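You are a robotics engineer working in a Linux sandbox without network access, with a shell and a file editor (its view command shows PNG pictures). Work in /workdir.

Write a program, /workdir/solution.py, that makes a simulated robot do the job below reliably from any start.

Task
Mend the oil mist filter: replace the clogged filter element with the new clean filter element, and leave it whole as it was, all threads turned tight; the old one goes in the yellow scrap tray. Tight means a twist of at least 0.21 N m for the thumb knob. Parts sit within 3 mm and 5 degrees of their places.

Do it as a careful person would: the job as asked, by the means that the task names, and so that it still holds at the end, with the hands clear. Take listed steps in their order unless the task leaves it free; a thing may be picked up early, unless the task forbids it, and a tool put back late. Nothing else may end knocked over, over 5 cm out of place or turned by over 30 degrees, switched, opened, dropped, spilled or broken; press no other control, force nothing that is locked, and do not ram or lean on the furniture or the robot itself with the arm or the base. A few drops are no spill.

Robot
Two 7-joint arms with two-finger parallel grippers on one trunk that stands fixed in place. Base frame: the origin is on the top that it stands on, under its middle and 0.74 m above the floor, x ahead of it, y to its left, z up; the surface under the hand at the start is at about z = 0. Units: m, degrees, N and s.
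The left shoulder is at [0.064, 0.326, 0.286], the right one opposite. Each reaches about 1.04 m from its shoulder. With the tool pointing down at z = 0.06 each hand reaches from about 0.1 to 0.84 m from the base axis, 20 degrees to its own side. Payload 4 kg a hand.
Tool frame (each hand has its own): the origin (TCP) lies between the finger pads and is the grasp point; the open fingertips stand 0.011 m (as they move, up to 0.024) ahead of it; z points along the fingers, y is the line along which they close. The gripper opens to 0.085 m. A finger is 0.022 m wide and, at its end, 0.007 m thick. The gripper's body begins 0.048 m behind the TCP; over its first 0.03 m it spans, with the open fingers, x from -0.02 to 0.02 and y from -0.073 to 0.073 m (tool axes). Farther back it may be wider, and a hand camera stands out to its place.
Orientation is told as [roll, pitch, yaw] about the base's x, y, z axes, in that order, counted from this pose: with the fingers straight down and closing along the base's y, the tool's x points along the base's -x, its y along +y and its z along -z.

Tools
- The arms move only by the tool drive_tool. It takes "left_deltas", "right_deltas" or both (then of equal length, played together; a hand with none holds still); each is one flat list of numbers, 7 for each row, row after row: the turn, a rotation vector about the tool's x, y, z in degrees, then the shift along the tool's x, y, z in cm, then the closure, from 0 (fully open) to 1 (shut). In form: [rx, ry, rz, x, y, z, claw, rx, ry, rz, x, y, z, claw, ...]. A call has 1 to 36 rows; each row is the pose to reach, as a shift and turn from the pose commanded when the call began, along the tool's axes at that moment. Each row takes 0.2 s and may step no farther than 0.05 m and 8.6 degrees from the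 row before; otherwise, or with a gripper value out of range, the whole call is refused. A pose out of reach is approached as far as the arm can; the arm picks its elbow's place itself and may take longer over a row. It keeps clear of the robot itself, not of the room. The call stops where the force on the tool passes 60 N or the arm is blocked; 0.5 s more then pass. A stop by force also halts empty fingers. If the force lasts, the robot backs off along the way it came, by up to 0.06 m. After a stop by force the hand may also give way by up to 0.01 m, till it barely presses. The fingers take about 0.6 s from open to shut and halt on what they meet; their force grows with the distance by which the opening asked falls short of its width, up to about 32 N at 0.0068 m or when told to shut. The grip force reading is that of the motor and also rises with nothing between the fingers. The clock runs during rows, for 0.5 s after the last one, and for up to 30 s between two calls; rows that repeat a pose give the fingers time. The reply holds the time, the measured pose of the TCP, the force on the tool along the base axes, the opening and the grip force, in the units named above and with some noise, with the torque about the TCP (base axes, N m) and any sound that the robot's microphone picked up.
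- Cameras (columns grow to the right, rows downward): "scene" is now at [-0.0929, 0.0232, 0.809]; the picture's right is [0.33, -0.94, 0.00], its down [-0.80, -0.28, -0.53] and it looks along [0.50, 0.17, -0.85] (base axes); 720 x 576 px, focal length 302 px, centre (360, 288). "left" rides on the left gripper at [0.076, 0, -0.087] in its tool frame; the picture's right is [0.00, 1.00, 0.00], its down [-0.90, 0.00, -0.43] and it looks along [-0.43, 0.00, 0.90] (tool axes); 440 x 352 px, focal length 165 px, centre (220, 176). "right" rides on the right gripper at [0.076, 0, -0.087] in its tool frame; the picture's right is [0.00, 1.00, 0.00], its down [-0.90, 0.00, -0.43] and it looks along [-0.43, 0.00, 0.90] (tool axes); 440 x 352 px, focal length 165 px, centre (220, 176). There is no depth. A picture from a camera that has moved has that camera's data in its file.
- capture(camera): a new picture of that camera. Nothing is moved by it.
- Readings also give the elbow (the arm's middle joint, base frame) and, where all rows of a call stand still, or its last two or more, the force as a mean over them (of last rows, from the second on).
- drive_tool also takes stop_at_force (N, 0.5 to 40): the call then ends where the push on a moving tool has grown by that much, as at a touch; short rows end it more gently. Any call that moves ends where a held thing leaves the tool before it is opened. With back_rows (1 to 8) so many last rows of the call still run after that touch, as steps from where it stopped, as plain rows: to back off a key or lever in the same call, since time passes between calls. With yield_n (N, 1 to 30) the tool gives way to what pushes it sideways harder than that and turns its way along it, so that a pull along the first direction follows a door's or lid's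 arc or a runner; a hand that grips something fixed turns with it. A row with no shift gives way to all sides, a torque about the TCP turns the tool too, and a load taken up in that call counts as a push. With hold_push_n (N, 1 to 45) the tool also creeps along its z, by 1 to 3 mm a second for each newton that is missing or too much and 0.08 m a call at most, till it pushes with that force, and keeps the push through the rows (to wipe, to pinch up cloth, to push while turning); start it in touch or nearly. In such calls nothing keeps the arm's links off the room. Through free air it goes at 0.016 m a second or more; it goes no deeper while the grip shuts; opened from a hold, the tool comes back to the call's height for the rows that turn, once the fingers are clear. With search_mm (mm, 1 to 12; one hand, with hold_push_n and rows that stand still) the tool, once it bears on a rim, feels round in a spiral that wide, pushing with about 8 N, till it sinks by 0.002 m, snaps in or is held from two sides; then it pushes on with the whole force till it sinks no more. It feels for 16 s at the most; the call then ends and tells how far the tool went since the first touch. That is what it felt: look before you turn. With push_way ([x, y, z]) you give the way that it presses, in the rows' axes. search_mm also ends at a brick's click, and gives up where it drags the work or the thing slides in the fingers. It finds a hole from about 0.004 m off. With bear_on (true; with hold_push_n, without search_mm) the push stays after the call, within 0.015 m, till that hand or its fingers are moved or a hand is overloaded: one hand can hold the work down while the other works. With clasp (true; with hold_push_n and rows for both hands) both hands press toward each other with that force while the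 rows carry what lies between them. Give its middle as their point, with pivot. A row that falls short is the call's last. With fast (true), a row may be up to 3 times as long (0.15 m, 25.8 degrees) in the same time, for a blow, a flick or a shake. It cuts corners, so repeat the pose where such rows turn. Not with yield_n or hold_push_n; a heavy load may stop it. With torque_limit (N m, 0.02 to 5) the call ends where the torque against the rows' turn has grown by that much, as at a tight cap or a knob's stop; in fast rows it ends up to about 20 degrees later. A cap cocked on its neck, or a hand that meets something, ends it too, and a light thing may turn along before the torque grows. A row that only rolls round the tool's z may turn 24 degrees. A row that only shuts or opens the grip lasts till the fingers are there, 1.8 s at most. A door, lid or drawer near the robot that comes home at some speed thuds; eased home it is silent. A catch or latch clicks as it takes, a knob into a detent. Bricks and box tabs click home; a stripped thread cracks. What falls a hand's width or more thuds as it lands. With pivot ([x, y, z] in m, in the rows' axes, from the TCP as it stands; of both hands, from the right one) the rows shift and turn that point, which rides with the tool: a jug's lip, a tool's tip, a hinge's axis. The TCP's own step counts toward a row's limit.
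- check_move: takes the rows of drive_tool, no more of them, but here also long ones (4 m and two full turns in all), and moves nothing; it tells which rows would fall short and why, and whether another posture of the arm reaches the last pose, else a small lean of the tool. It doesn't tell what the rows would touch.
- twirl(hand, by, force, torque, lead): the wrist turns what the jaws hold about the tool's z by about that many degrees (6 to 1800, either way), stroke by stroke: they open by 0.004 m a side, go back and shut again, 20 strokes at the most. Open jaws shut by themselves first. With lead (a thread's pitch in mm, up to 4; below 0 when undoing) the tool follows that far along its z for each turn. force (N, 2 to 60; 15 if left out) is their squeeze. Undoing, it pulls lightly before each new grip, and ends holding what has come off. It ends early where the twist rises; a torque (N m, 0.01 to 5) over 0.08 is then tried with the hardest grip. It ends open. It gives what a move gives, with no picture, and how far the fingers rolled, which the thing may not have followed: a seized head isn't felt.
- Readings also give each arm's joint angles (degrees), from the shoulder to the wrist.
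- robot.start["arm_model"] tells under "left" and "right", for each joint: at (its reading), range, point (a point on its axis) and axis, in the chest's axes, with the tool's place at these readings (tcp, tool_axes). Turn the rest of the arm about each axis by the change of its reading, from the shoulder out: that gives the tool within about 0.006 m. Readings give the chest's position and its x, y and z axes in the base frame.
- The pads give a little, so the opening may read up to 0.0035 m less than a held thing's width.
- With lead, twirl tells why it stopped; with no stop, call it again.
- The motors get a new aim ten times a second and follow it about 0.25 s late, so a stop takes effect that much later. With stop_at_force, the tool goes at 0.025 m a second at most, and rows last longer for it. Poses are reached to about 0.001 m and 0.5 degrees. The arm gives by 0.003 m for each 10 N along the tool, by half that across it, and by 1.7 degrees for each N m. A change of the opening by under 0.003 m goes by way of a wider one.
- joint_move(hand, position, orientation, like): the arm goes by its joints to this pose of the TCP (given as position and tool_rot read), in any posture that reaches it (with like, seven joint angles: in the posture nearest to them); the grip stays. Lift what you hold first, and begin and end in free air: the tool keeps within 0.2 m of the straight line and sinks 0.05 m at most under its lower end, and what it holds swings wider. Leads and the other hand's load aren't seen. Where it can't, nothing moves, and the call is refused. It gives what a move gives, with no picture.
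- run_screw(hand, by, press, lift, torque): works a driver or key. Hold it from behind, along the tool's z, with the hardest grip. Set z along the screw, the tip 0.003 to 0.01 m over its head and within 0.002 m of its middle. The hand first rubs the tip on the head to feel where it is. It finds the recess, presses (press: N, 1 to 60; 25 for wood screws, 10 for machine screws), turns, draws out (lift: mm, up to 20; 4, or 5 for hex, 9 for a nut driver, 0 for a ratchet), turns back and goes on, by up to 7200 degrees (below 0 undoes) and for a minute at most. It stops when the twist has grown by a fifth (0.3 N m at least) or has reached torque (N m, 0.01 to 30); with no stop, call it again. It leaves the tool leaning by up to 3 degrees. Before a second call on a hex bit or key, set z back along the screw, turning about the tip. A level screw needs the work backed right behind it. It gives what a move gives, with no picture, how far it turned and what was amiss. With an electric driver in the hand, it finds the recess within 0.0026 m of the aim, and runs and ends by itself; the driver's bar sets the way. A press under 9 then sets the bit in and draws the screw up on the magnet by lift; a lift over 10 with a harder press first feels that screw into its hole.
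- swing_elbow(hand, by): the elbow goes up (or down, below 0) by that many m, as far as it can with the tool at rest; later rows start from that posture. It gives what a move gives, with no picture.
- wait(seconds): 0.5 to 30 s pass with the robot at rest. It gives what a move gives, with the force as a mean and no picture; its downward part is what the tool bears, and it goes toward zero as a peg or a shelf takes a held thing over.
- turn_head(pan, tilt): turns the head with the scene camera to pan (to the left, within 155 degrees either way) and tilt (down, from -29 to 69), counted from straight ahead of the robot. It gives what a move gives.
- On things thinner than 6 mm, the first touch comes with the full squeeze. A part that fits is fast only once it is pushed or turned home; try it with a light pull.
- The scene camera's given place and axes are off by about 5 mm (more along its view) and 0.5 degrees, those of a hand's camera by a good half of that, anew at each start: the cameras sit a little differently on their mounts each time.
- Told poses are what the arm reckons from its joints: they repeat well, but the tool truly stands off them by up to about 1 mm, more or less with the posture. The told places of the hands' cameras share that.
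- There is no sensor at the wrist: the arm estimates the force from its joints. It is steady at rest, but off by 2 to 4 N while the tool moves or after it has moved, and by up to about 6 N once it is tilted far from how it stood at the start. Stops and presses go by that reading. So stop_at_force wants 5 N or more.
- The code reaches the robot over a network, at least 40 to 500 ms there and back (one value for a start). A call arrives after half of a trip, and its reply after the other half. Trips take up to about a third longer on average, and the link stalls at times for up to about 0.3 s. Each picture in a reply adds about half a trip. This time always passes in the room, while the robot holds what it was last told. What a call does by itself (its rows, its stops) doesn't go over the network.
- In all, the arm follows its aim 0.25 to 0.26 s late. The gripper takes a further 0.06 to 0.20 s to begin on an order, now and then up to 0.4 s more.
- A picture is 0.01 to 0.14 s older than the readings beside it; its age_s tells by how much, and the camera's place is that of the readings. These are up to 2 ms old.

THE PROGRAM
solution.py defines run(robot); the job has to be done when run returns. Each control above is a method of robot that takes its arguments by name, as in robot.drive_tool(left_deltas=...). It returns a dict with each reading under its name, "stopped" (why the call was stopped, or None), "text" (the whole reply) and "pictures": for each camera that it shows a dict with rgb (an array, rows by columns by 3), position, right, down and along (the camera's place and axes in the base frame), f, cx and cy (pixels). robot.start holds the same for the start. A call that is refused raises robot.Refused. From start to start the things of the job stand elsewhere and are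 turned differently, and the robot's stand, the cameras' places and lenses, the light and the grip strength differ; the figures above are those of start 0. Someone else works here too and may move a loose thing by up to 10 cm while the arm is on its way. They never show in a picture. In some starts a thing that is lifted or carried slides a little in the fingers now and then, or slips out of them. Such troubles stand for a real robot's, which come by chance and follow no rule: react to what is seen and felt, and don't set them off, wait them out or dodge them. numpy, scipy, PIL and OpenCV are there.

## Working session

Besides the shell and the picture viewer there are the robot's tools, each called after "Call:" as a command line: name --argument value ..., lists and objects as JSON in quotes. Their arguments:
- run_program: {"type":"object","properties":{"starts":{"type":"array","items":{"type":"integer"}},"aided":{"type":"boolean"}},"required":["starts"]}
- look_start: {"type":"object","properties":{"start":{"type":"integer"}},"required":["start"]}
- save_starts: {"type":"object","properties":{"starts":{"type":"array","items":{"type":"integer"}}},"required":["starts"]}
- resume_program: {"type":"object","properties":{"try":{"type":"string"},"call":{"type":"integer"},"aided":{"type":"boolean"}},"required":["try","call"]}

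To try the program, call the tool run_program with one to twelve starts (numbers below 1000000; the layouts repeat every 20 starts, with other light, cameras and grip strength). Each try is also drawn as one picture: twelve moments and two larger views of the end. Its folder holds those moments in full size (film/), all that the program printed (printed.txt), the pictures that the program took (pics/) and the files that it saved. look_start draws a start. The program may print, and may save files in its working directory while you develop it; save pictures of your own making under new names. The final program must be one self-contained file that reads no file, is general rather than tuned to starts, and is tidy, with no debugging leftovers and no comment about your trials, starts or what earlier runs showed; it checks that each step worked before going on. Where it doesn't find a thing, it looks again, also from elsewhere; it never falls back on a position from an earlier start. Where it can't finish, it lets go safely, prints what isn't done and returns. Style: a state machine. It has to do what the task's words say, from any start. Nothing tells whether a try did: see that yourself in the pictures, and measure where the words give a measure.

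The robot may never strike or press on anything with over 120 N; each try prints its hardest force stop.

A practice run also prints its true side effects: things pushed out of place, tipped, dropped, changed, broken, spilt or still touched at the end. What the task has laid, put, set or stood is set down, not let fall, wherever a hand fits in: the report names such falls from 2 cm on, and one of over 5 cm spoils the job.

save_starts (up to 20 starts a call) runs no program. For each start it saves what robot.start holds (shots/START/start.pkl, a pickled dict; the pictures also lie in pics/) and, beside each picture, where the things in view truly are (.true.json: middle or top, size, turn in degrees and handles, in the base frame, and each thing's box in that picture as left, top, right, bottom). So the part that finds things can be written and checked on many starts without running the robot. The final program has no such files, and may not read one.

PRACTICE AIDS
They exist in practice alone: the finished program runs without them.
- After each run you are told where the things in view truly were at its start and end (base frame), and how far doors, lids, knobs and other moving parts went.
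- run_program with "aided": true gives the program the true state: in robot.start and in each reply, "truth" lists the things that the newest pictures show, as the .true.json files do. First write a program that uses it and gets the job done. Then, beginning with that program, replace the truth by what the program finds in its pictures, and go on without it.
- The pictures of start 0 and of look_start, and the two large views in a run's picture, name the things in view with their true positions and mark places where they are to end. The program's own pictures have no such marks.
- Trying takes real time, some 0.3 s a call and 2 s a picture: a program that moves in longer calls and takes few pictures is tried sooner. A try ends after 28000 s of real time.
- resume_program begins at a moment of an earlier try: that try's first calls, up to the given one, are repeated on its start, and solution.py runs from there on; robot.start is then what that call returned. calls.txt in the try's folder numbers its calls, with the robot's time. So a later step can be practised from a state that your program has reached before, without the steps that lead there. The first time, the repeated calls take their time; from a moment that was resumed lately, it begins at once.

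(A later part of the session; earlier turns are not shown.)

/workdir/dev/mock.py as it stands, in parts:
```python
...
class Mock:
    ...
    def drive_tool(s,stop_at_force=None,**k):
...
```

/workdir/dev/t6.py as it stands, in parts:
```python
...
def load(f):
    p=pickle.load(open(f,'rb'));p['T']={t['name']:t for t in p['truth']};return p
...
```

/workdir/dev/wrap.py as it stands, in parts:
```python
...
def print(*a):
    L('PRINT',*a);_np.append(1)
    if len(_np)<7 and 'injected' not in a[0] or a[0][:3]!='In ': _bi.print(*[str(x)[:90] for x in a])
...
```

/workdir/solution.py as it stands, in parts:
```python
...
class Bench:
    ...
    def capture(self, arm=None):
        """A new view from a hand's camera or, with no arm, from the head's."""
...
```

View /workdir/v/seat046.png

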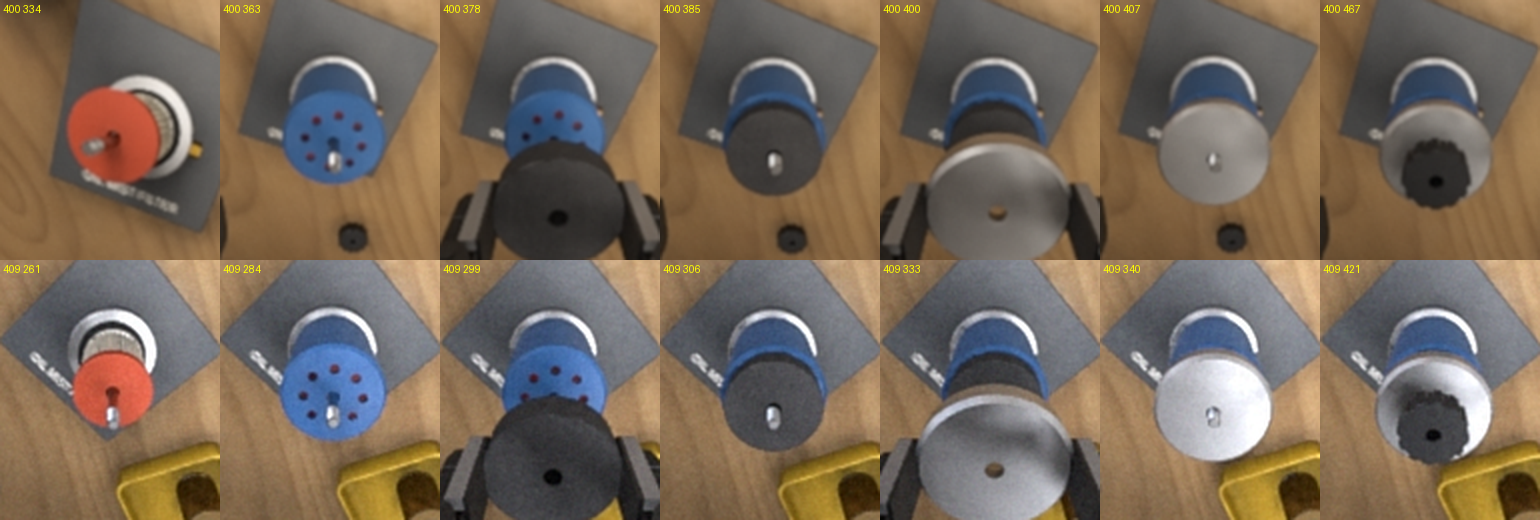

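Call:
run_program --starts '[411,412,413,414,415,416,417,418,419,441,426,434]'

```text
start 411: the program ran to its end; ended at 718 s after 364 calls; force stops 0; side effects: none; picture: runs/047_start411/film.png
truly, at the start (base frame, m): filter stand middle [0.274, 0.145, 0.073], turned -39.0 degrees; clean filter element middle [0.42, 0.417, 0.028], turned -80.0 degrees; filter housing middle [0.274, 0.145, 0.078], turned -39.0 degrees; vent hood middle [0.274, 0.145, 0.131], turned -39.0 degrees; thumb knob middle [0.274, 0.145, 0.146], turned -39.0 degrees; scrap tray top [0.339, -0.158, 0.004], turned -71.0 degrees; yellow scrap tray middle [0.339, -0.158, 0.015], turned -71.0 degrees; filter leaflet middle [0.592, 0.146, 0.133], turned -98.0 degrees; spares board middle [0.302, 0.413, 0.008], turned -108.0 degrees
truly, at the end (base frame, m): filter stand middle [0.274, 0.145, 0.073], turned -39.0 degrees; clean filter element middle [0.274, 0.146, 0.074], turned -124.0 degrees; filter housing middle [0.274, 0.146, 0.078], turned -38.0 degrees; vent hood middle [0.274, 0.145, 0.131], turned -38.0 degrees; thumb knob middle [0.274, 0.145, 0.146], turned -111.0 degrees; clogged filter element middle [0.337, -0.159, 0.032], turned -73.0 degrees; scrap tray top [0.339, -0.158, 0.004], turned -71.0 degrees; yellow scrap tray middle [0.339, -0.158, 0.015], turned -71.0 degrees; spares board middle [0.302, 0.413, 0.008], turned -108.0 degrees
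The filter is whole and tight, with the clean element; the old one is in the tray.

start 412: the program ran to its end; ended at 709 s after 353 calls; force stops 0; side effects: none; picture: runs/047_start412/film.png
truly, at the start (base frame, m): filter stand middle [0.212, 0.084, 0.073], turned -75.0 degrees; clean filter element middle [0.269, 0.48, 0.028], turned 170.0 degrees; filter housing middle [0.212, 0.084, 0.078], turned -75.0 degrees; vent hood middle [0.212, 0.084, 0.131], turned -75.0 degrees; thumb knob middle [0.212, 0.084, 0.146], turned -75.0 degrees; scrap tray top [0.278, -0.143, 0.004], turned -94.0 degrees; filter leaflet middle [0.575, 0.114, 0.133], turned -89.0 degrees; yellow scrap tray middle [0.278, -0.143, 0.015], turned -94.0 degrees; spares board middle [0.248, 0.362, 0.008], turned -84.0 degrees
truly, at the end (base frame, m): filter stand middle [0.212, 0.084, 0.073], turned -75.0 degrees; clean filter element middle [0.212, 0.085, 0.074], turned 116.0 degrees; filter housing middle [0.212, 0.084, 0.078], turned -74.0 degrees; charcoal disc middle [0.212, 0.083, 0.124], turned -74.0 degrees; vent hood middle [0.212, 0.083, 0.131], turned -115.0 degrees; thumb knob middle [0.212, 0.084, 0.146], turned -167.0 degrees; clogged filter element middle [0.279, -0.142, 0.032], turned -104.0 degrees; scrap tray top [0.278, -0.143, 0.004], turned -94.0 degrees; yellow scrap tray middle [0.278, -0.143, 0.015], turned -94.0 degrees; spares board middle [0.248, 0.362, 0.008], turned -84.0 degrees; filter leaflet middle [0.575, 0.114, 0.133], turned -89.0 degrees
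The filter is whole and tight, with the clean element; the old one is in the tray.

start 413: the program ran to its end; ended at 693 s after 341 calls; force stops 0; side effects: none; picture: runs/047_start413/film.png
truly, at the start (base frame, m): filter stand middle [0.371, 0.191, 0.073], turned -100.0 degrees; clean filter element middle [0.234, 0.323, 0.028], turned -13.0 degrees; filter housing middle [0.371, 0.191, 0.078], turned -100.0 degrees; charcoal disc middle [0.371, 0.191, 0.124], turned -100.0 degrees; vent hood middle [0.371, 0.191, 0.131], turned -100.0 degrees; thumb knob middle [0.371, 0.191, 0.146], turned -100.0 degrees; scrap tray top [0.343, -0.156, 0.004], turned -69.0 degrees; yellow scrap tray middle [0.343, -0.156, 0.015], turned -69.0 degrees; spares board middle [0.335, 0.42, 0.008], turned -94.0 degrees; filter leaflet middle [0.604, 0.087, 0.133], turned -97.0 degrees
truly, at the end (base frame, m): filter stand middle [0.371, 0.191, 0.073], turned -100.0 degrees; filter housing middle [0.372, 0.191, 0.078], turned -100.0 degrees; vent hood middle [0.371, 0.19, 0.131], turned -101.0 degrees; thumb knob middle [0.371, 0.191, 0.146], turned 178.0 degrees; clogged filter element middle [0.346, -0.155, 0.032], turned -129.0 degrees; scrap tray top [0.343, -0.156, 0.004], turned -69.0 degrees; yellow scrap tray middle [0.343, -0.156, 0.015], turned -69.0 degrees; spares board middle [0.335, 0.42, 0.008], turned -94.0 degrees; filter leaflet middle [0.604, 0.087, 0.133], turned -97.0 degrees
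The filter is whole and tight, with the clean element; the old one is in the tray.

start 414: the program ran to its end; ended at 827 s after 420 calls; force stops 0; side effects: none; picture: runs/047_start414/film.png
truly, at the start (base frame, m): filter stand middle [0.221, 0.312, 0.073], turned -153.0 degrees; clean filter element middle [0.243, 0.559, 0.043], turned 55.0 degrees; filter housing middle [0.221, 0.312, 0.078], turned -153.0 degrees; charcoal disc middle [0.221, 0.312, 0.124], turned -153.0 degrees; vent hood middle [0.221, 0.312, 0.131], turned -153.0 degrees; thumb knob middle [0.221, 0.312, 0.146], turned -153.0 degrees; scrap tray top [0.272, -0.025, 0.004], turned -80.0 degrees; filter leaflet middle [0.499, 0.257, 0.133], turned -81.0 degrees; spares board middle [0.274, 0.535, 0.008], turned -85.0 degrees; yellow scrap tray middle [0.272, -0.025, 0.015], turned -80.0 degrees
truly, at the end (base frame, m): filter stand middle [0.221, 0.312, 0.073], turned -153.0 degrees; clean filter element middle [0.221, 0.313, 0.074], turned 0.0 degrees; filter housing middle [0.221, 0.313, 0.078], turned -153.0 degrees; vent hood middle [0.221, 0.313, 0.131], turned -158.0 degrees; thumb knob middle [0.221, 0.312, 0.146], turned 150.0 degrees; clogged filter element middle [0.267, -0.028, 0.032], turned -173.0 degrees; scrap tray top [0.272, -0.025, 0.004], turned -80.0 degrees; spares board middle [0.274, 0.535, 0.008], turned -85.0 degrees; yellow scrap tray middle [0.272, -0.025, 0.015], turned -80.0 degrees
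The filter is whole and tight, with the clean element; the old one is in the tray.

start 415: the program ran to its end; ended at 806 s after 400 calls; force stops 0; side effects: none; picture: runs/047_start415/film.png
truly, at the start (base frame, m): filter stand middle [0.333, 0.059, 0.073], turned -6.0 degrees; clean filter element middle [0.239, 0.196, 0.028], turned 157.0 degrees; filter housing middle [0.333, 0.059, 0.078], turned -6.0 degrees; charcoal disc middle [0.333, 0.059, 0.124], turned -6.0 degrees; vent hood middle [0.333, 0.059, 0.131], turned -6.0 degrees; thumb knob middle [0.333, 0.059, 0.146], turned -6.0 degrees; scrap tray top [0.368, -0.19, 0.004], turned -101.0 degrees; filter leaflet middle [0.597, 0.115, 0.133], turned -91.0 degrees; yellow scrap tray middle [0.368, -0.19, 0.015], turned -101.0 degrees; spares board middle [0.318, 0.381, 0.008], turned -128.0 degrees
truly, at the end (base frame, m): filter stand middle [0.333, 0.059, 0.073], turned -6.0 degrees; filter housing middle [0.332, 0.06, 0.078], turned 0.0 degrees; charcoal disc middle [0.332, 0.059, 0.124], turned -12.0 degrees; vent hood middle [0.333, 0.06, 0.131], turned -7.0 degrees; thumb knob middle [0.333, 0.059, 0.146], turned -73.0 degrees; clogged filter element middle [0.363, -0.189, 0.032], turned -41.0 degrees; scrap tray top [0.368, -0.19, 0.004], turned -101.0 degrees; yellow scrap tray middle [0.368, -0.19, 0.015], turned -101.0 degrees; spares board middle [0.318, 0.381, 0.008], turned -128.0 degrees
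In grasp: the thumb knob is not in the fingers
In grasp: the thumb knob is not in the fingers
The filter is whole and tight, with the clean element; the old one is in the tray.

start 416: the program ran to its end; ended at 773 s after 376 calls; force stops 0; side effects: none; picture: runs/047_start416/film.png
truly, at the start (base frame, m): filter stand middle [0.244, 0.15, 0.073], turned -144.0 degrees; clean filter element middle [0.389, 0.388, 0.028], turned 95.0 degrees; filter housing middle [0.244, 0.15, 0.078], turned -144.0 degrees; charcoal disc middle [0.244, 0.15, 0.124], turned -144.0 degrees; vent hood middle [0.244, 0.15, 0.131], turned -144.0 degrees; thumb knob middle [0.244, 0.15, 0.146], turned -144.0 degrees; scrap tray top [0.348, -0.09, 0.004], turned -114.0 degrees; yellow scrap tray middle [0.348, -0.09, 0.015], turned -114.0 degrees; spares board middle [0.331, 0.512, 0.008], turned -84.0 degrees; filter leaflet middle [0.617, 0.189, 0.133], turned -88.0 degrees
truly, at the end (base frame, m): filter stand middle [0.244, 0.15, 0.073], turned -144.0 degrees; clean filter element middle [0.244, 0.151, 0.074], turned 22.0 degrees; filter housing middle [0.244, 0.15, 0.078], turned -144.0 degrees; vent hood middle [0.243, 0.15, 0.131], turned -144.0 degrees; thumb knob middle [0.244, 0.15, 0.146], turned 117.0 degrees; clogged filter element middle [0.348, -0.09, 0.032], turned -173.0 degrees; scrap tray top [0.348, -0.09, 0.004], turned -114.0 degrees; spares board middle [0.331, 0.512, 0.008], turned -84.0 degrees; yellow scrap tray middle [0.348, -0.09, 0.015], turned -114.0 degrees
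The filter is whole and tight, with the clean element; the old one is in the tray.

start 417: the program ran to its end; ended at 742 s after 364 calls; force stops 0; side effects: none; picture: runs/047_start417/film.png
truly, at the start (base frame, m): filter stand middle [0.227, 0.169, 0.073], turned -108.0 degrees; clean filter element middle [0.231, 0.392, 0.028], turned 3.0 degrees; filter housing middle [0.227, 0.169, 0.078], turned -108.0 degrees; vent hood middle [0.227, 0.169, 0.131], turned -108.0 degrees; thumb knob middle [0.227, 0.169, 0.146], turned -108.0 degrees; scrap tray top [0.254, -0.082, 0.004], turned -90.0 degrees; spares board middle [0.27, 0.507, 0.008], turned -96.0 degrees; yellow scrap tray middle [0.254, -0.082, 0.015], turned -90.0 degrees; filter leaflet middle [0.558, 0.236, 0.133], turned -93.0 degrees
truly, at the end (base frame, m): filter stand middle [0.227, 0.169, 0.073], turned -108.0 degrees; clean filter element middle [0.227, 0.17, 0.074], turned -4.0 degrees; filter housing middle [0.227, 0.169, 0.078], turned -108.0 degrees; charcoal disc middle [0.227, 0.169, 0.124], turned -108.0 degrees; vent hood middle [0.228, 0.17, 0.131], turned -108.0 degrees; thumb knob middle [0.227, 0.169, 0.146], turned 178.0 degrees; clogged filter element middle [0.248, -0.083, 0.032], turned -128.0 degrees; scrap tray top [0.254, -0.082, 0.004], turned -90.0 degrees; spares board middle [0.27, 0.507, 0.008], turned -96.0 degrees; yellow scrap tray middle [0.254, -0.082, 0.015], turned -90.0 degrees
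The filter is whole and tight, with the clean element; the old one is in the tray.

start 418: the program ran to its end; ended at 775 s after 363 calls; force stops 0; side effects: none; picture: runs/047_start418/film.png
truly, at the start (base frame, m): filter stand middle [0.36, 0.225, 0.073], turned -52.0 degrees; clean filter element middle [0.388, 0.391, 0.043], turned -115.0 degrees; filter housing middle [0.36, 0.225, 0.078], turned -52.0 degrees; vent hood middle [0.36, 0.225, 0.131], turned -52.0 degrees; thumb knob middle [0.36, 0.225, 0.146], turned -52.0 degrees; scrap tray top [0.309, -0.087, 0.004], turned -101.0 degrees; spares board middle [0.365, 0.429, 0.008], turned -71.0 degrees; yellow scrap tray middle [0.309, -0.087, 0.015], turned -101.0 degrees; filter leaflet middle [0.589, 0.178, 0.133], turned -93.0 degrees
truly, at the end (base frame, m): filter stand middle [0.36, 0.225, 0.073], turned -52.0 degrees; clean filter element middle [0.36, 0.226, 0.074], turned 172.0 degrees; filter housing middle [0.36, 0.226, 0.078], turned -52.0 degrees; charcoal disc middle [0.361, 0.226, 0.124], turned -41.0 degrees; vent hood middle [0.361, 0.226, 0.131], turned -52.0 degrees; thumb knob middle [0.36, 0.225, 0.146], turned -132.0 degrees; clogged filter element middle [0.3, -0.088, 0.032], turned -68.0 degrees; scrap tray top [0.309, -0.087, 0.004], turned -101.0 degrees; yellow scrap tray middle [0.309, -0.087, 0.015], turned -101.0 degrees; spares board middle [0.365, 0.429, 0.008], turned -71.0 degrees
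In set_down: a part left the fingers
The filter is whole and tight, with the clean element; the old one is in the tray.

start 419: the program ran to its end; ended at 802 s after 364 calls; force stops 0; side effects: none; picture: runs/047_start419/film.png
truly, at the start (base frame, m): filter stand middle [0.246, 0.08, 0.073], turned -91.0 degrees; clean filter element middle [0.278, 0.375, 0.043], turned 128.0 degrees; filter housing middle [0.246, 0.08, 0.078], turned -91.0 degrees; vent hood middle [0.246, 0.08, 0.131], turned -91.0 degrees; thumb knob middle [0.246, 0.08, 0.146], turned -91.0 degrees; scrap tray top [0.292, -0.176, 0.004], turned -86.0 degrees; filter leaflet middle [0.532, 0.139, 0.133], turned -85.0 degrees; yellow scrap tray middle [0.292, -0.176, 0.015], turned -86.0 degrees; spares board middle [0.251, 0.406, 0.008], turned -90.0 degrees
truly, at the end (base frame, m): filter stand middle [0.246, 0.08, 0.073], turned -91.0 degrees; clean filter element middle [0.247, 0.08, 0.074], turned 110.0 degrees; filter housing middle [0.247, 0.08, 0.078], turned -86.0 degrees; charcoal disc middle [0.246, 0.08, 0.124], turned -176.0 degrees; vent hood middle [0.247, 0.081, 0.131], turned -111.0 degrees; thumb knob middle [0.246, 0.08, 0.146], turned 179.0 degrees; clogged filter element middle [0.294, -0.176, 0.032], turned -124.0 degrees; scrap tray top [0.292, -0.176, 0.004], turned -86.0 degrees; yellow scrap tray middle [0.292, -0.176, 0.015], turned -86.0 degrees; spares board middle [0.251, 0.406, 0.008], turned -90.0 degrees; filter leaflet middle [0.532, 0.139, 0.133], turned -85.0 degrees
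The filter is whole and tight, with the clean element; the old one is in the tray.

start 441: the program ran to its end; ended at 826 s after 409 calls; force stops 0; side effects: none; picture: runs/047_start441/film.png
truly, at the start (base frame, m): filter stand middle [0.246, 0.137, 0.073], turned -144.0 degrees; clean filter element middle [0.376, 0.346, 0.02], turned -107.0 degrees; filter housing middle [0.246, 0.137, 0.078], turned -144.0 degrees; vent hood middle [0.246, 0.137, 0.131], turned -144.0 degrees; thumb knob middle [0.246, 0.137, 0.146], turned -144.0 degrees; scrap tray top [0.322, -0.096, 0.004], turned -117.0 degrees; yellow scrap tray middle [0.322, -0.096, 0.015], turned -117.0 degrees; spares board middle [0.277, 0.402, 0.008], turned -102.0 degrees; filter leaflet middle [0.569, 0.182, 0.133], turned -92.0 degrees
truly, at the end (base frame, m): filter stand middle [0.246, 0.137, 0.073], turned -144.0 degrees; clean filter element middle [0.247, 0.138, 0.074], turned -7.0 degrees; seal disc middle [0.247, 0.138, 0.107], turned -149.0 degrees; filter housing middle [0.247, 0.137, 0.078], turned -145.0 degrees; charcoal disc middle [0.246, 0.138, 0.124], turned -144.0 degrees; vent hood middle [0.246, 0.137, 0.131], turned -144.0 degrees; thumb knob middle [0.246, 0.137, 0.146], turned 144.0 degrees; clogged filter element middle [0.323, -0.096, 0.032], turned -171.0 degrees; scrap tray top [0.322, -0.096, 0.004], turned -117.0 degrees; yellow scrap tray middle [0.322, -0.096, 0.015], turned -117.0 degrees; spares board middle [0.277, 0.402, 0.008], turned -102.0 degrees
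The filter is whole and tight, with the clean element; the old one is in the tray.

start 426: the program ran to its end; ended at 904 s after 359 calls; force stops 0; side effects: none; picture: runs/047_start426/film.png
truly, at the start (base frame, m): filter stand middle [0.343, 0.25, 0.073], turned -95.0 degrees; clean filter element middle [0.332, 0.448, 0.028], turned 12.0 degrees; filter housing middle [0.343, 0.25, 0.078], turned -95.0 degrees; charcoal disc middle [0.343, 0.25, 0.124], turned -95.0 degrees; vent hood middle [0.343, 0.25, 0.131], turned -95.0 degrees; thumb knob middle [0.343, 0.25, 0.146], turned -95.0 degrees; scrap tray top [0.372, -0.064, 0.004], turned -121.0 degrees; yellow scrap tray middle [0.372, -0.064, 0.015], turned -121.0 degrees; spares board middle [0.308, 0.56, 0.008], turned -83.0 degrees; filter leaflet middle [0.586, 0.304, 0.133], turned -93.0 degrees
truly, at the end (base frame, m): filter stand middle [0.343, 0.25, 0.073], turned -95.0 degrees; clean filter element middle [0.343, 0.25, 0.074], turned -35.0 degrees; filter housing middle [0.343, 0.25, 0.078], turned -96.0 degrees; vent hood middle [0.342, 0.25, 0.131], turned -95.0 degrees; thumb knob middle [0.343, 0.25, 0.146], turned -176.0 degrees; clogged filter element middle [0.369, -0.069, 0.032], turned -119.0 degrees; scrap tray top [0.372, -0.064, 0.004], turned -121.0 degrees; spares board middle [0.308, 0.56, 0.008], turned -83.0 degrees; yellow scrap tray middle [0.372, -0.064, 0.015], turned -121.0 degrees
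The filter is whole and tight, with the clean element; the old one is in the tray.

start 434: the program ran to its end; ended at 991 s after 521 calls; force stops 0; side effects: none; picture: runs/047_start434/film.png
truly, at the start (base frame, m): filter stand middle [0.221, 0.312, 0.073], turned -153.0 degrees; clean filter element middle [0.243, 0.559, 0.043], turned 55.0 degrees; filter housing middle [0.221, 0.312, 0.078], turned -153.0 degrees; charcoal disc middle [0.221, 0.312, 0.124], turned -153.0 degrees; vent hood middle [0.221, 0.312, 0.131], turned -153.0 degrees; thumb knob middle [0.221, 0.312, 0.146], turned -153.0 degrees; scrap tray top [0.272, -0.025, 0.004], turned -80.0 degrees; yellow scrap tray middle [0.272, -0.025, 0.015], turned -80.0 degrees; filter leaflet middle [0.499, 0.257, 0.133], turned -81.0 degrees; spares board middle [0.275, 0.535, 0.008], turned -85.0 degrees
truly, at the end (base frame, m): filter stand middle [0.221, 0.312, 0.073], turned -153.0 degrees; clean filter element middle [0.222, 0.313, 0.074], turned -25.0 degrees; seal disc middle [0.222, 0.313, 0.107], turned -168.0 degrees; filter housing middle [0.222, 0.313, 0.078], turned 20.0 degrees; charcoal disc middle [0.222, 0.313, 0.124], turned -112.0 degrees; vent hood middle [0.222, 0.313, 0.131], turned 178.0 degrees; thumb knob middle [0.221, 0.312, 0.146], turned 142.0 degrees; clogged filter element middle [0.285, -0.025, 0.032], turned -172.0 degrees; scrap tray top [0.272, -0.025, 0.004], turned -80.0 degrees; spares board middle [0.275, 0.535, 0.008], turned -85.0 degrees; yellow scrap tray middle [0.272, -0.025, 0.015], turned -80.0 degrees
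In set_down: a part left the fingers
In lift: a part left the fingers
In lift: a part left the fingers
The filter is whole and tight, with the clean element; the old one is in the tray.
```

```bash
cd /workdir && python - <<'E'
import glob, json, numpy as np
from PIL import Image, ImageDraw
fs=sorted(glob.glob('runs/047_start415/pics/*.png'))[-24:]
m=Image.new('RGB',(330*6,264*4))
for k,f in enumerate(fs):
    j=json.load(open(f[:-3]+'json'))
    im=Image.open(f).convert('RGB').resize((330,264),Image.LANCZOS);ImageDraw.Draw(im).text((3,3),f.split('/')[-1]+' '+str(np.round(j['position'],2)),fill='yellow')
    m.paste(im,(330*(k%6),264*(k//6)))
m.save('v/k415.png')
E
cat dev/probe4.py | head -30; tail -16 runs/046_start410/calls.txt | tr '\n' ';'; grep -n twirl runs/046_start410/calls.txt runs/047_start414/calls.txt runs/047_start411/calls.txt
```

```text
def run(robot):
    import pickle
    j=Job(robot);j.survey();j.calibrate();b=j.bench;T={};out={'curve':[],'twirl':[]}
    a=j.arm=j.worker;j.part=k=j.knob;j.width=k.diameter
    def ky():
        t=j.link.call('capture',camera=a.side)['truth'];T.update({x['name']:x for x in (t.get('things',t) if isinstance(t,dict) else t)})
        return (T['thumb knob']['yaw']-T['filter stand']['yaw']+180)%360-180
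    def snd(): return [l for l in j.link.readings['text'].split('\n') if 'crack' in l or 'sound' in l]
    def rec(tag,look=True):
        s=snd();tz=float(a.reading('wrist_torque')[2]);F=a.reading('ft_force').tolist();y=float(a.reading('tool_rot')[2])
        out['curve'].append((tag,ky() if look else None,tz,y,s,F,T['filter stand']['yaw']))
    ky();j.travel(a,*j.over_rod(0,-45))
    rng=np.random.default_rng(int(1e4*abs(robot.start['right_position'][0])))
    for tq in (.21,.3,.6,.21,.3,.6,.75,.75,.9,.21):
        b.note(b.stand,at_height(T['filter stand']['centre'],0) if apart(np.array(T['filter stand']['centre']),b.stand.centre)>.0012 else b.stand.centre,b.stand.rotation)
        a.grip(k.diameter+.012);a.move(*j.over_rod(j.grasp_height(k),-45));
        for m in range(2):
            a.grip(0);u=rng.uniform(60,100);a.roll(-u,-u/360e3);a.grip(k.diameter+.012);a.roll(u)
        a.roll(-45);a.raise_elbow(15)
        r=j.link.call("twirl", hand=a.side, by=720, force=20, torque=tq,lead=1);a.opening=k.diameter+.012;s=snd()
        out['twirl'].append((tq,ky(),T['filter stand']['yaw'],T['filter stand']['centre'],r['stopped'],s))
    tw=(T['thumb knob']['yaw']-a.azimuth(b.stand.centre))%45+22.5
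    a.move(*j.over_rod(j.grasp_height(k),tw));a.grip(0);rec('grip');s0=T['filter stand']['yaw']
    for n in range(40):
        a.roll(3,3e-3/360);rec('do',n%2)
        if out['curve'][-1][4] or abs(T['filter stand']['yaw']-s0)>6: break
    pickle.dump(out,open('out.pkl','wb'))
    a.grip(.05);j.rise(a)
360 690.2 s drive_tool;361 694.4 s drive_tool;362 695.9 s drive_tool;363 698.5 s drive_tool;364 701.4 s swing_elbow;365 742.9 s twirl;366 744.2 s drive_tool;367 747.0 s drive_tool;368 747.1 s capture;369 748.3 s drive_tool;370 751.8 s drive_tool;371 753.0 s drive_tool;372 756.5 s drive_tool;373 757.9 s drive_tool;374 758.0 s capture;375 759.7 s drive_tool;runs/046_start410/calls.txt:365:365 742.9 s twirl
runs/047_start414/calls.txt:410:410 810.1 s twirl
runs/047_start411/calls.txt:353:353 701.1 s twirl
```

View /workdir/v/k415.png

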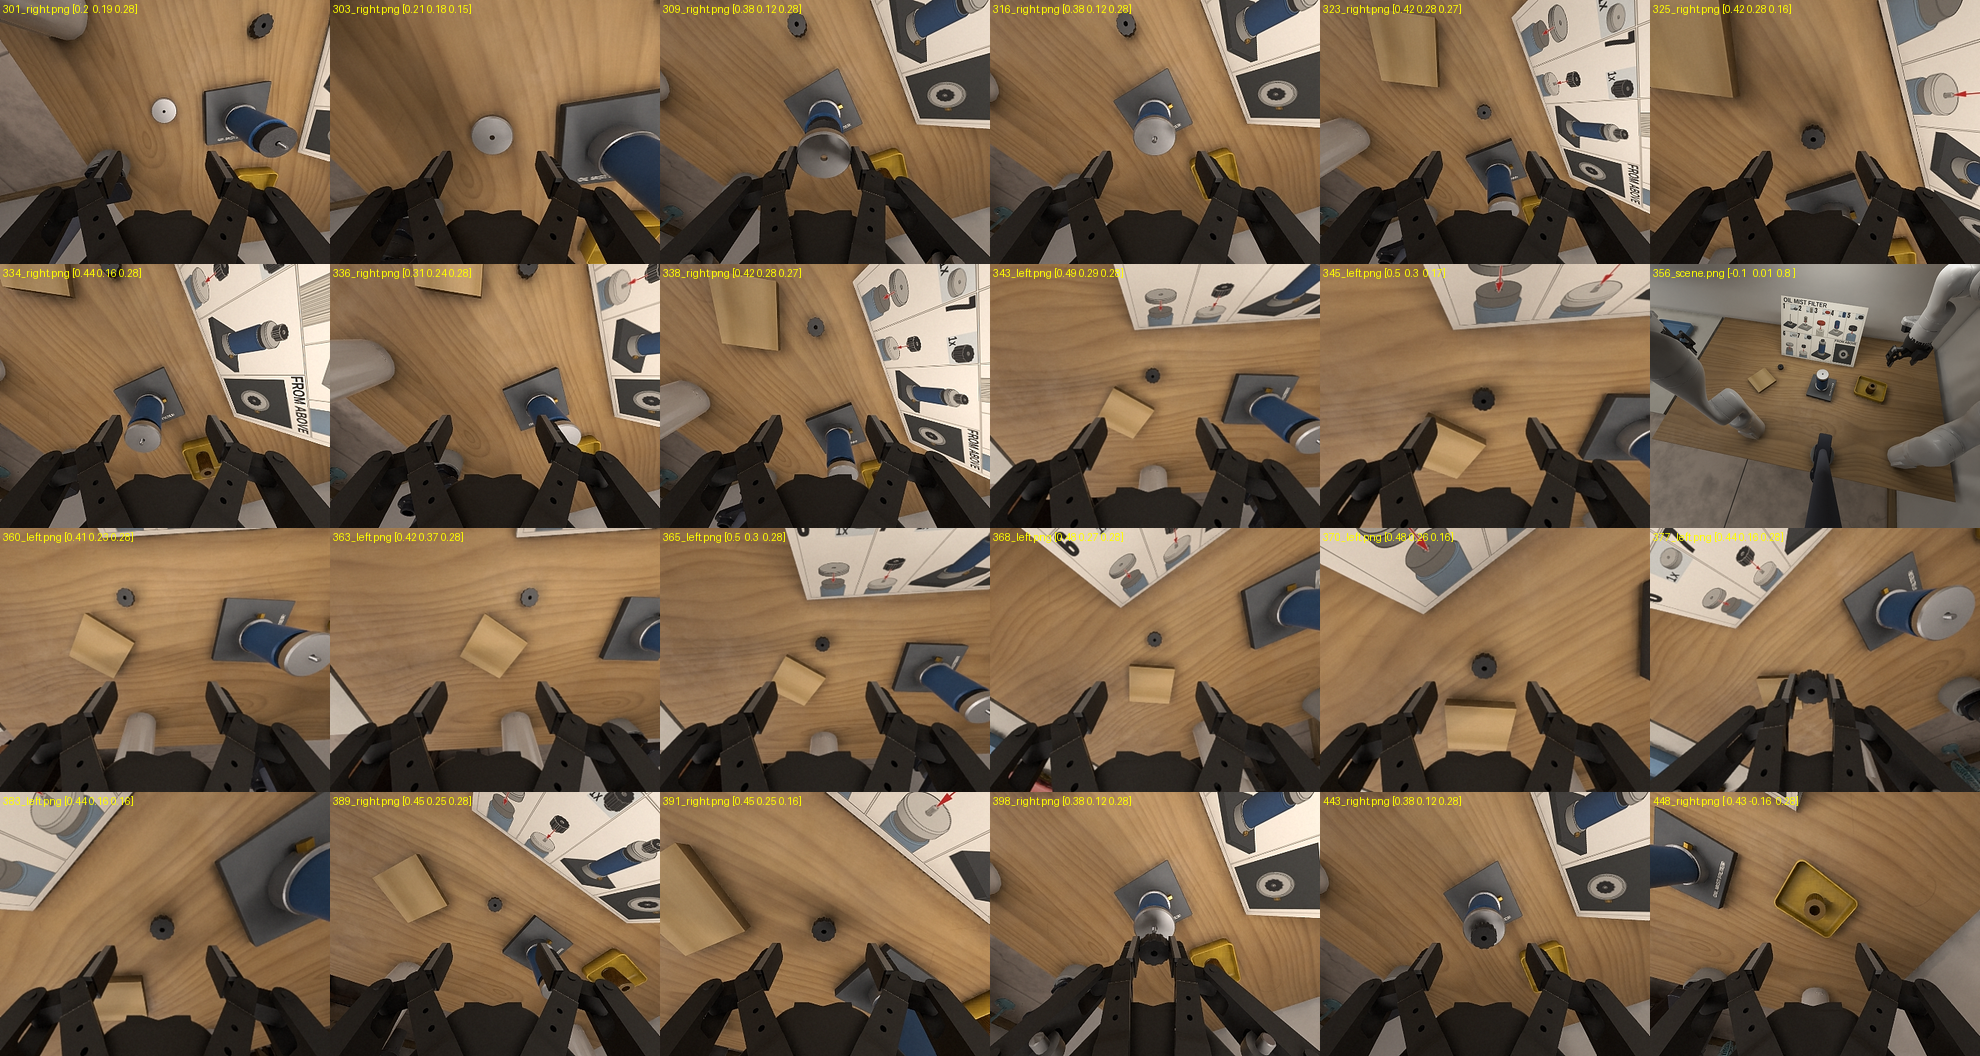

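```bash
cd /workdir && cat > dev/probe5.py <<'E'
import numpy as np
def run(robot):
    s=robot.start
    side=min(('left','right'),key=lambda q:s[q+'_position'][2])
    print(side,s[side+'_position'],s.get('stopped'))
    def ky():
        t=robot.capture(camera=side)['truth'];T={x['name']:x for x in (t.get('things',t) if isinstance(t,dict) else t)}
        return T['thumb knob']['yaw'],T['filter stand']['yaw']
    def go(a,c):
        r=robot.drive_tool(**{side+'_deltas':[0,0,a/2,0,0,0,c,0,0,a,0,0,0,c,0,0,a,0,0,0,c]})
        return r[side+'_wrist_torque'][2]
    print('open',go(0,.45),ky())
    print('shut',go(0,1),ky())
    print('on',[(go(3,1),ky()[0]) for _ in range(7)])
    print('open',go(0,.45),ky())
E
cp dev/probe5.py solution.py
```

```text
(no output)
```

Call:
resume_program --try "046_start410" --call 365 --aided true

```text
start 410: the program ran to its end; ended at 759 s after 20 calls; force stops 0; side effects: none; picture: runs/048_start410/film.png
truly, at the start (base frame, m): filter stand middle [0.227, 0.231, 0.073], turned -47.0 degrees; clean filter element middle [0.355, 0.472, 0.043], turned -118.0 degrees; filter housing middle [0.227, 0.231, 0.078], turned -47.0 degrees; charcoal disc middle [0.227, 0.231, 0.124], turned -47.0 degrees; vent hood middle [0.227, 0.231, 0.131], turned -47.0 degrees; thumb knob middle [0.227, 0.231, 0.146], turned -47.0 degrees; scrap tray top [0.31, -0.14, 0.004], turned -100.0 degrees; yellow scrap tray middle [0.31, -0.14, 0.015], turned -100.0 degrees; filter leaflet middle [0.602, 0.152, 0.133], turned -98.0 degrees; spares board middle [0.325, 0.45, 0.008], turned -77.0 degrees
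truly, at the end (base frame, m): filter stand middle [0.228, 0.23, 0.073], turned -48.0 degrees; clean filter element middle [0.228, 0.23, 0.074], turned -179.0 degrees; filter housing middle [0.228, 0.231, 0.078], turned -48.0 degrees; charcoal disc middle [0.228, 0.23, 0.124], turned -67.0 degrees; vent hood middle [0.228, 0.23, 0.131], turned -49.0 degrees; thumb knob middle [0.228, 0.23, 0.146], turned 11.0 degrees; clogged filter element middle [0.314, -0.142, 0.032], turned -84.0 degrees; scrap tray top [0.31, -0.14, 0.004], turned -100.0 degrees; spares board middle [0.325, 0.45, 0.008], turned -77.0 degrees; filter leaflet middle [0.602, 0.152, 0.133], turned -98.0 degrees; yellow scrap tray middle [0.31, -0.14, 0.015], turned -100.0 degrees
right [0.2278, 0.2303, 0.1612] the twist at the wrist rose to the torque asked for
open -0.01 (27.0, -47.0)
shut -0.25 (27.0, -47.0)
on [(0.46, 26.0), (0.4, 23.0), (0.37, 21.0), (0.36, 19.0), (0.7, 16.0), (0.52, 14.0), (0.47, 11.0)]
open 0.13 (11.0, -48.0)
```

Call:
resume_program --try "047_start414" --call 410 --aided true

```text
start 414: the program ran to its end; ended at 824 s after 20 calls; force stops 0; side effects: none; picture: runs/049_start414/film.png
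truly, at the start (base frame, m): filter stand middle [0.221, 0.312, 0.073], turned -153.0 degrees; clean filter element middle [0.243, 0.559, 0.043], turned 55.0 degrees; filter housing middle [0.221, 0.312, 0.078], turned -153.0 degrees; charcoal disc middle [0.221, 0.312, 0.124], turned -153.0 degrees; vent hood middle [0.221, 0.312, 0.131], turned -153.0 degrees; thumb knob middle [0.221, 0.312, 0.146], turned -153.0 degrees; scrap tray top [0.272, -0.025, 0.004], turned -80.0 degrees; filter leaflet middle [0.499, 0.257, 0.133], turned -81.0 degrees; spares board middle [0.274, 0.535, 0.008], turned -85.0 degrees; yellow scrap tray middle [0.272, -0.025, 0.015], turned -80.0 degrees
truly, at the end (base frame, m): filter stand middle [0.222, 0.312, 0.073], turned -153.0 degrees; clean filter element middle [0.222, 0.313, 0.074], turned -1.0 degrees; filter housing middle [0.222, 0.312, 0.078], turned -153.0 degrees; charcoal disc middle [0.222, 0.313, 0.124], turned -150.0 degrees; vent hood middle [0.221, 0.313, 0.131], turned -159.0 degrees; thumb knob middle [0.222, 0.312, 0.146], turned 132.0 degrees; clogged filter element middle [0.267, -0.028, 0.032], turned -173.0 degrees; scrap tray top [0.272, -0.025, 0.004], turned -80.0 degrees; spares board middle [0.274, 0.535, 0.008], turned -85.0 degrees; filter leaflet middle [0.499, 0.257, 0.133], turned -81.0 degrees; yellow scrap tray middle [0.272, -0.025, 0.015], turned -80.0 degrees
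right [0.2216, 0.3123, 0.1613] the twist at the wrist rose to the torque asked for
open -0.09 (150.0, -153.0)
shut -0.33 (150.0, -153.0)
on [(0.11, 148.0), (0.48, 146.0), (0.49, 143.0), (0.38, 140.0), (0.51, 137.0), (0.42, 135.0), (0.7, 133.0)]
open -0.06 (132.0, -153.0)
```

```bash
cd /workdir && cp old/sol046.py solution.py && md5sum solution.py runs/047_start434/solution.py runs/046_start400/solution.py && grep -c "^In " runs/04[67]_start*/printed.txt | grep -v ":0" ; cat runs/04[67]_start*/printed.txt | sed 's/^In [a-z_]*: //' | sort | uniq -c
```

```text
e062a3cc1e475425685f879581a483b2  solution.py
e062a3cc1e475425685f879581a483b2  runs/047_start434/solution.py
e062a3cc1e475425685f879581a483b2  runs/046_start400/solution.py
runs/046_start400/printed.txt:2
runs/046_start402/printed.txt:2
runs/046_start403/printed.txt:2
runs/046_start409/printed.txt:2
runs/046_start421/printed.txt:2
runs/047_start415/printed.txt:2
runs/047_start418/printed.txt:1
runs/047_start434/printed.txt:3
     24 The filter is whole and tight, with the clean element; the old one is in the tray.
     11 a part left the fingers
      1 the filter housing is not in the fingers
      1 the seal disc is not in the fingers
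      3 the thumb knob is not in the fingers
```

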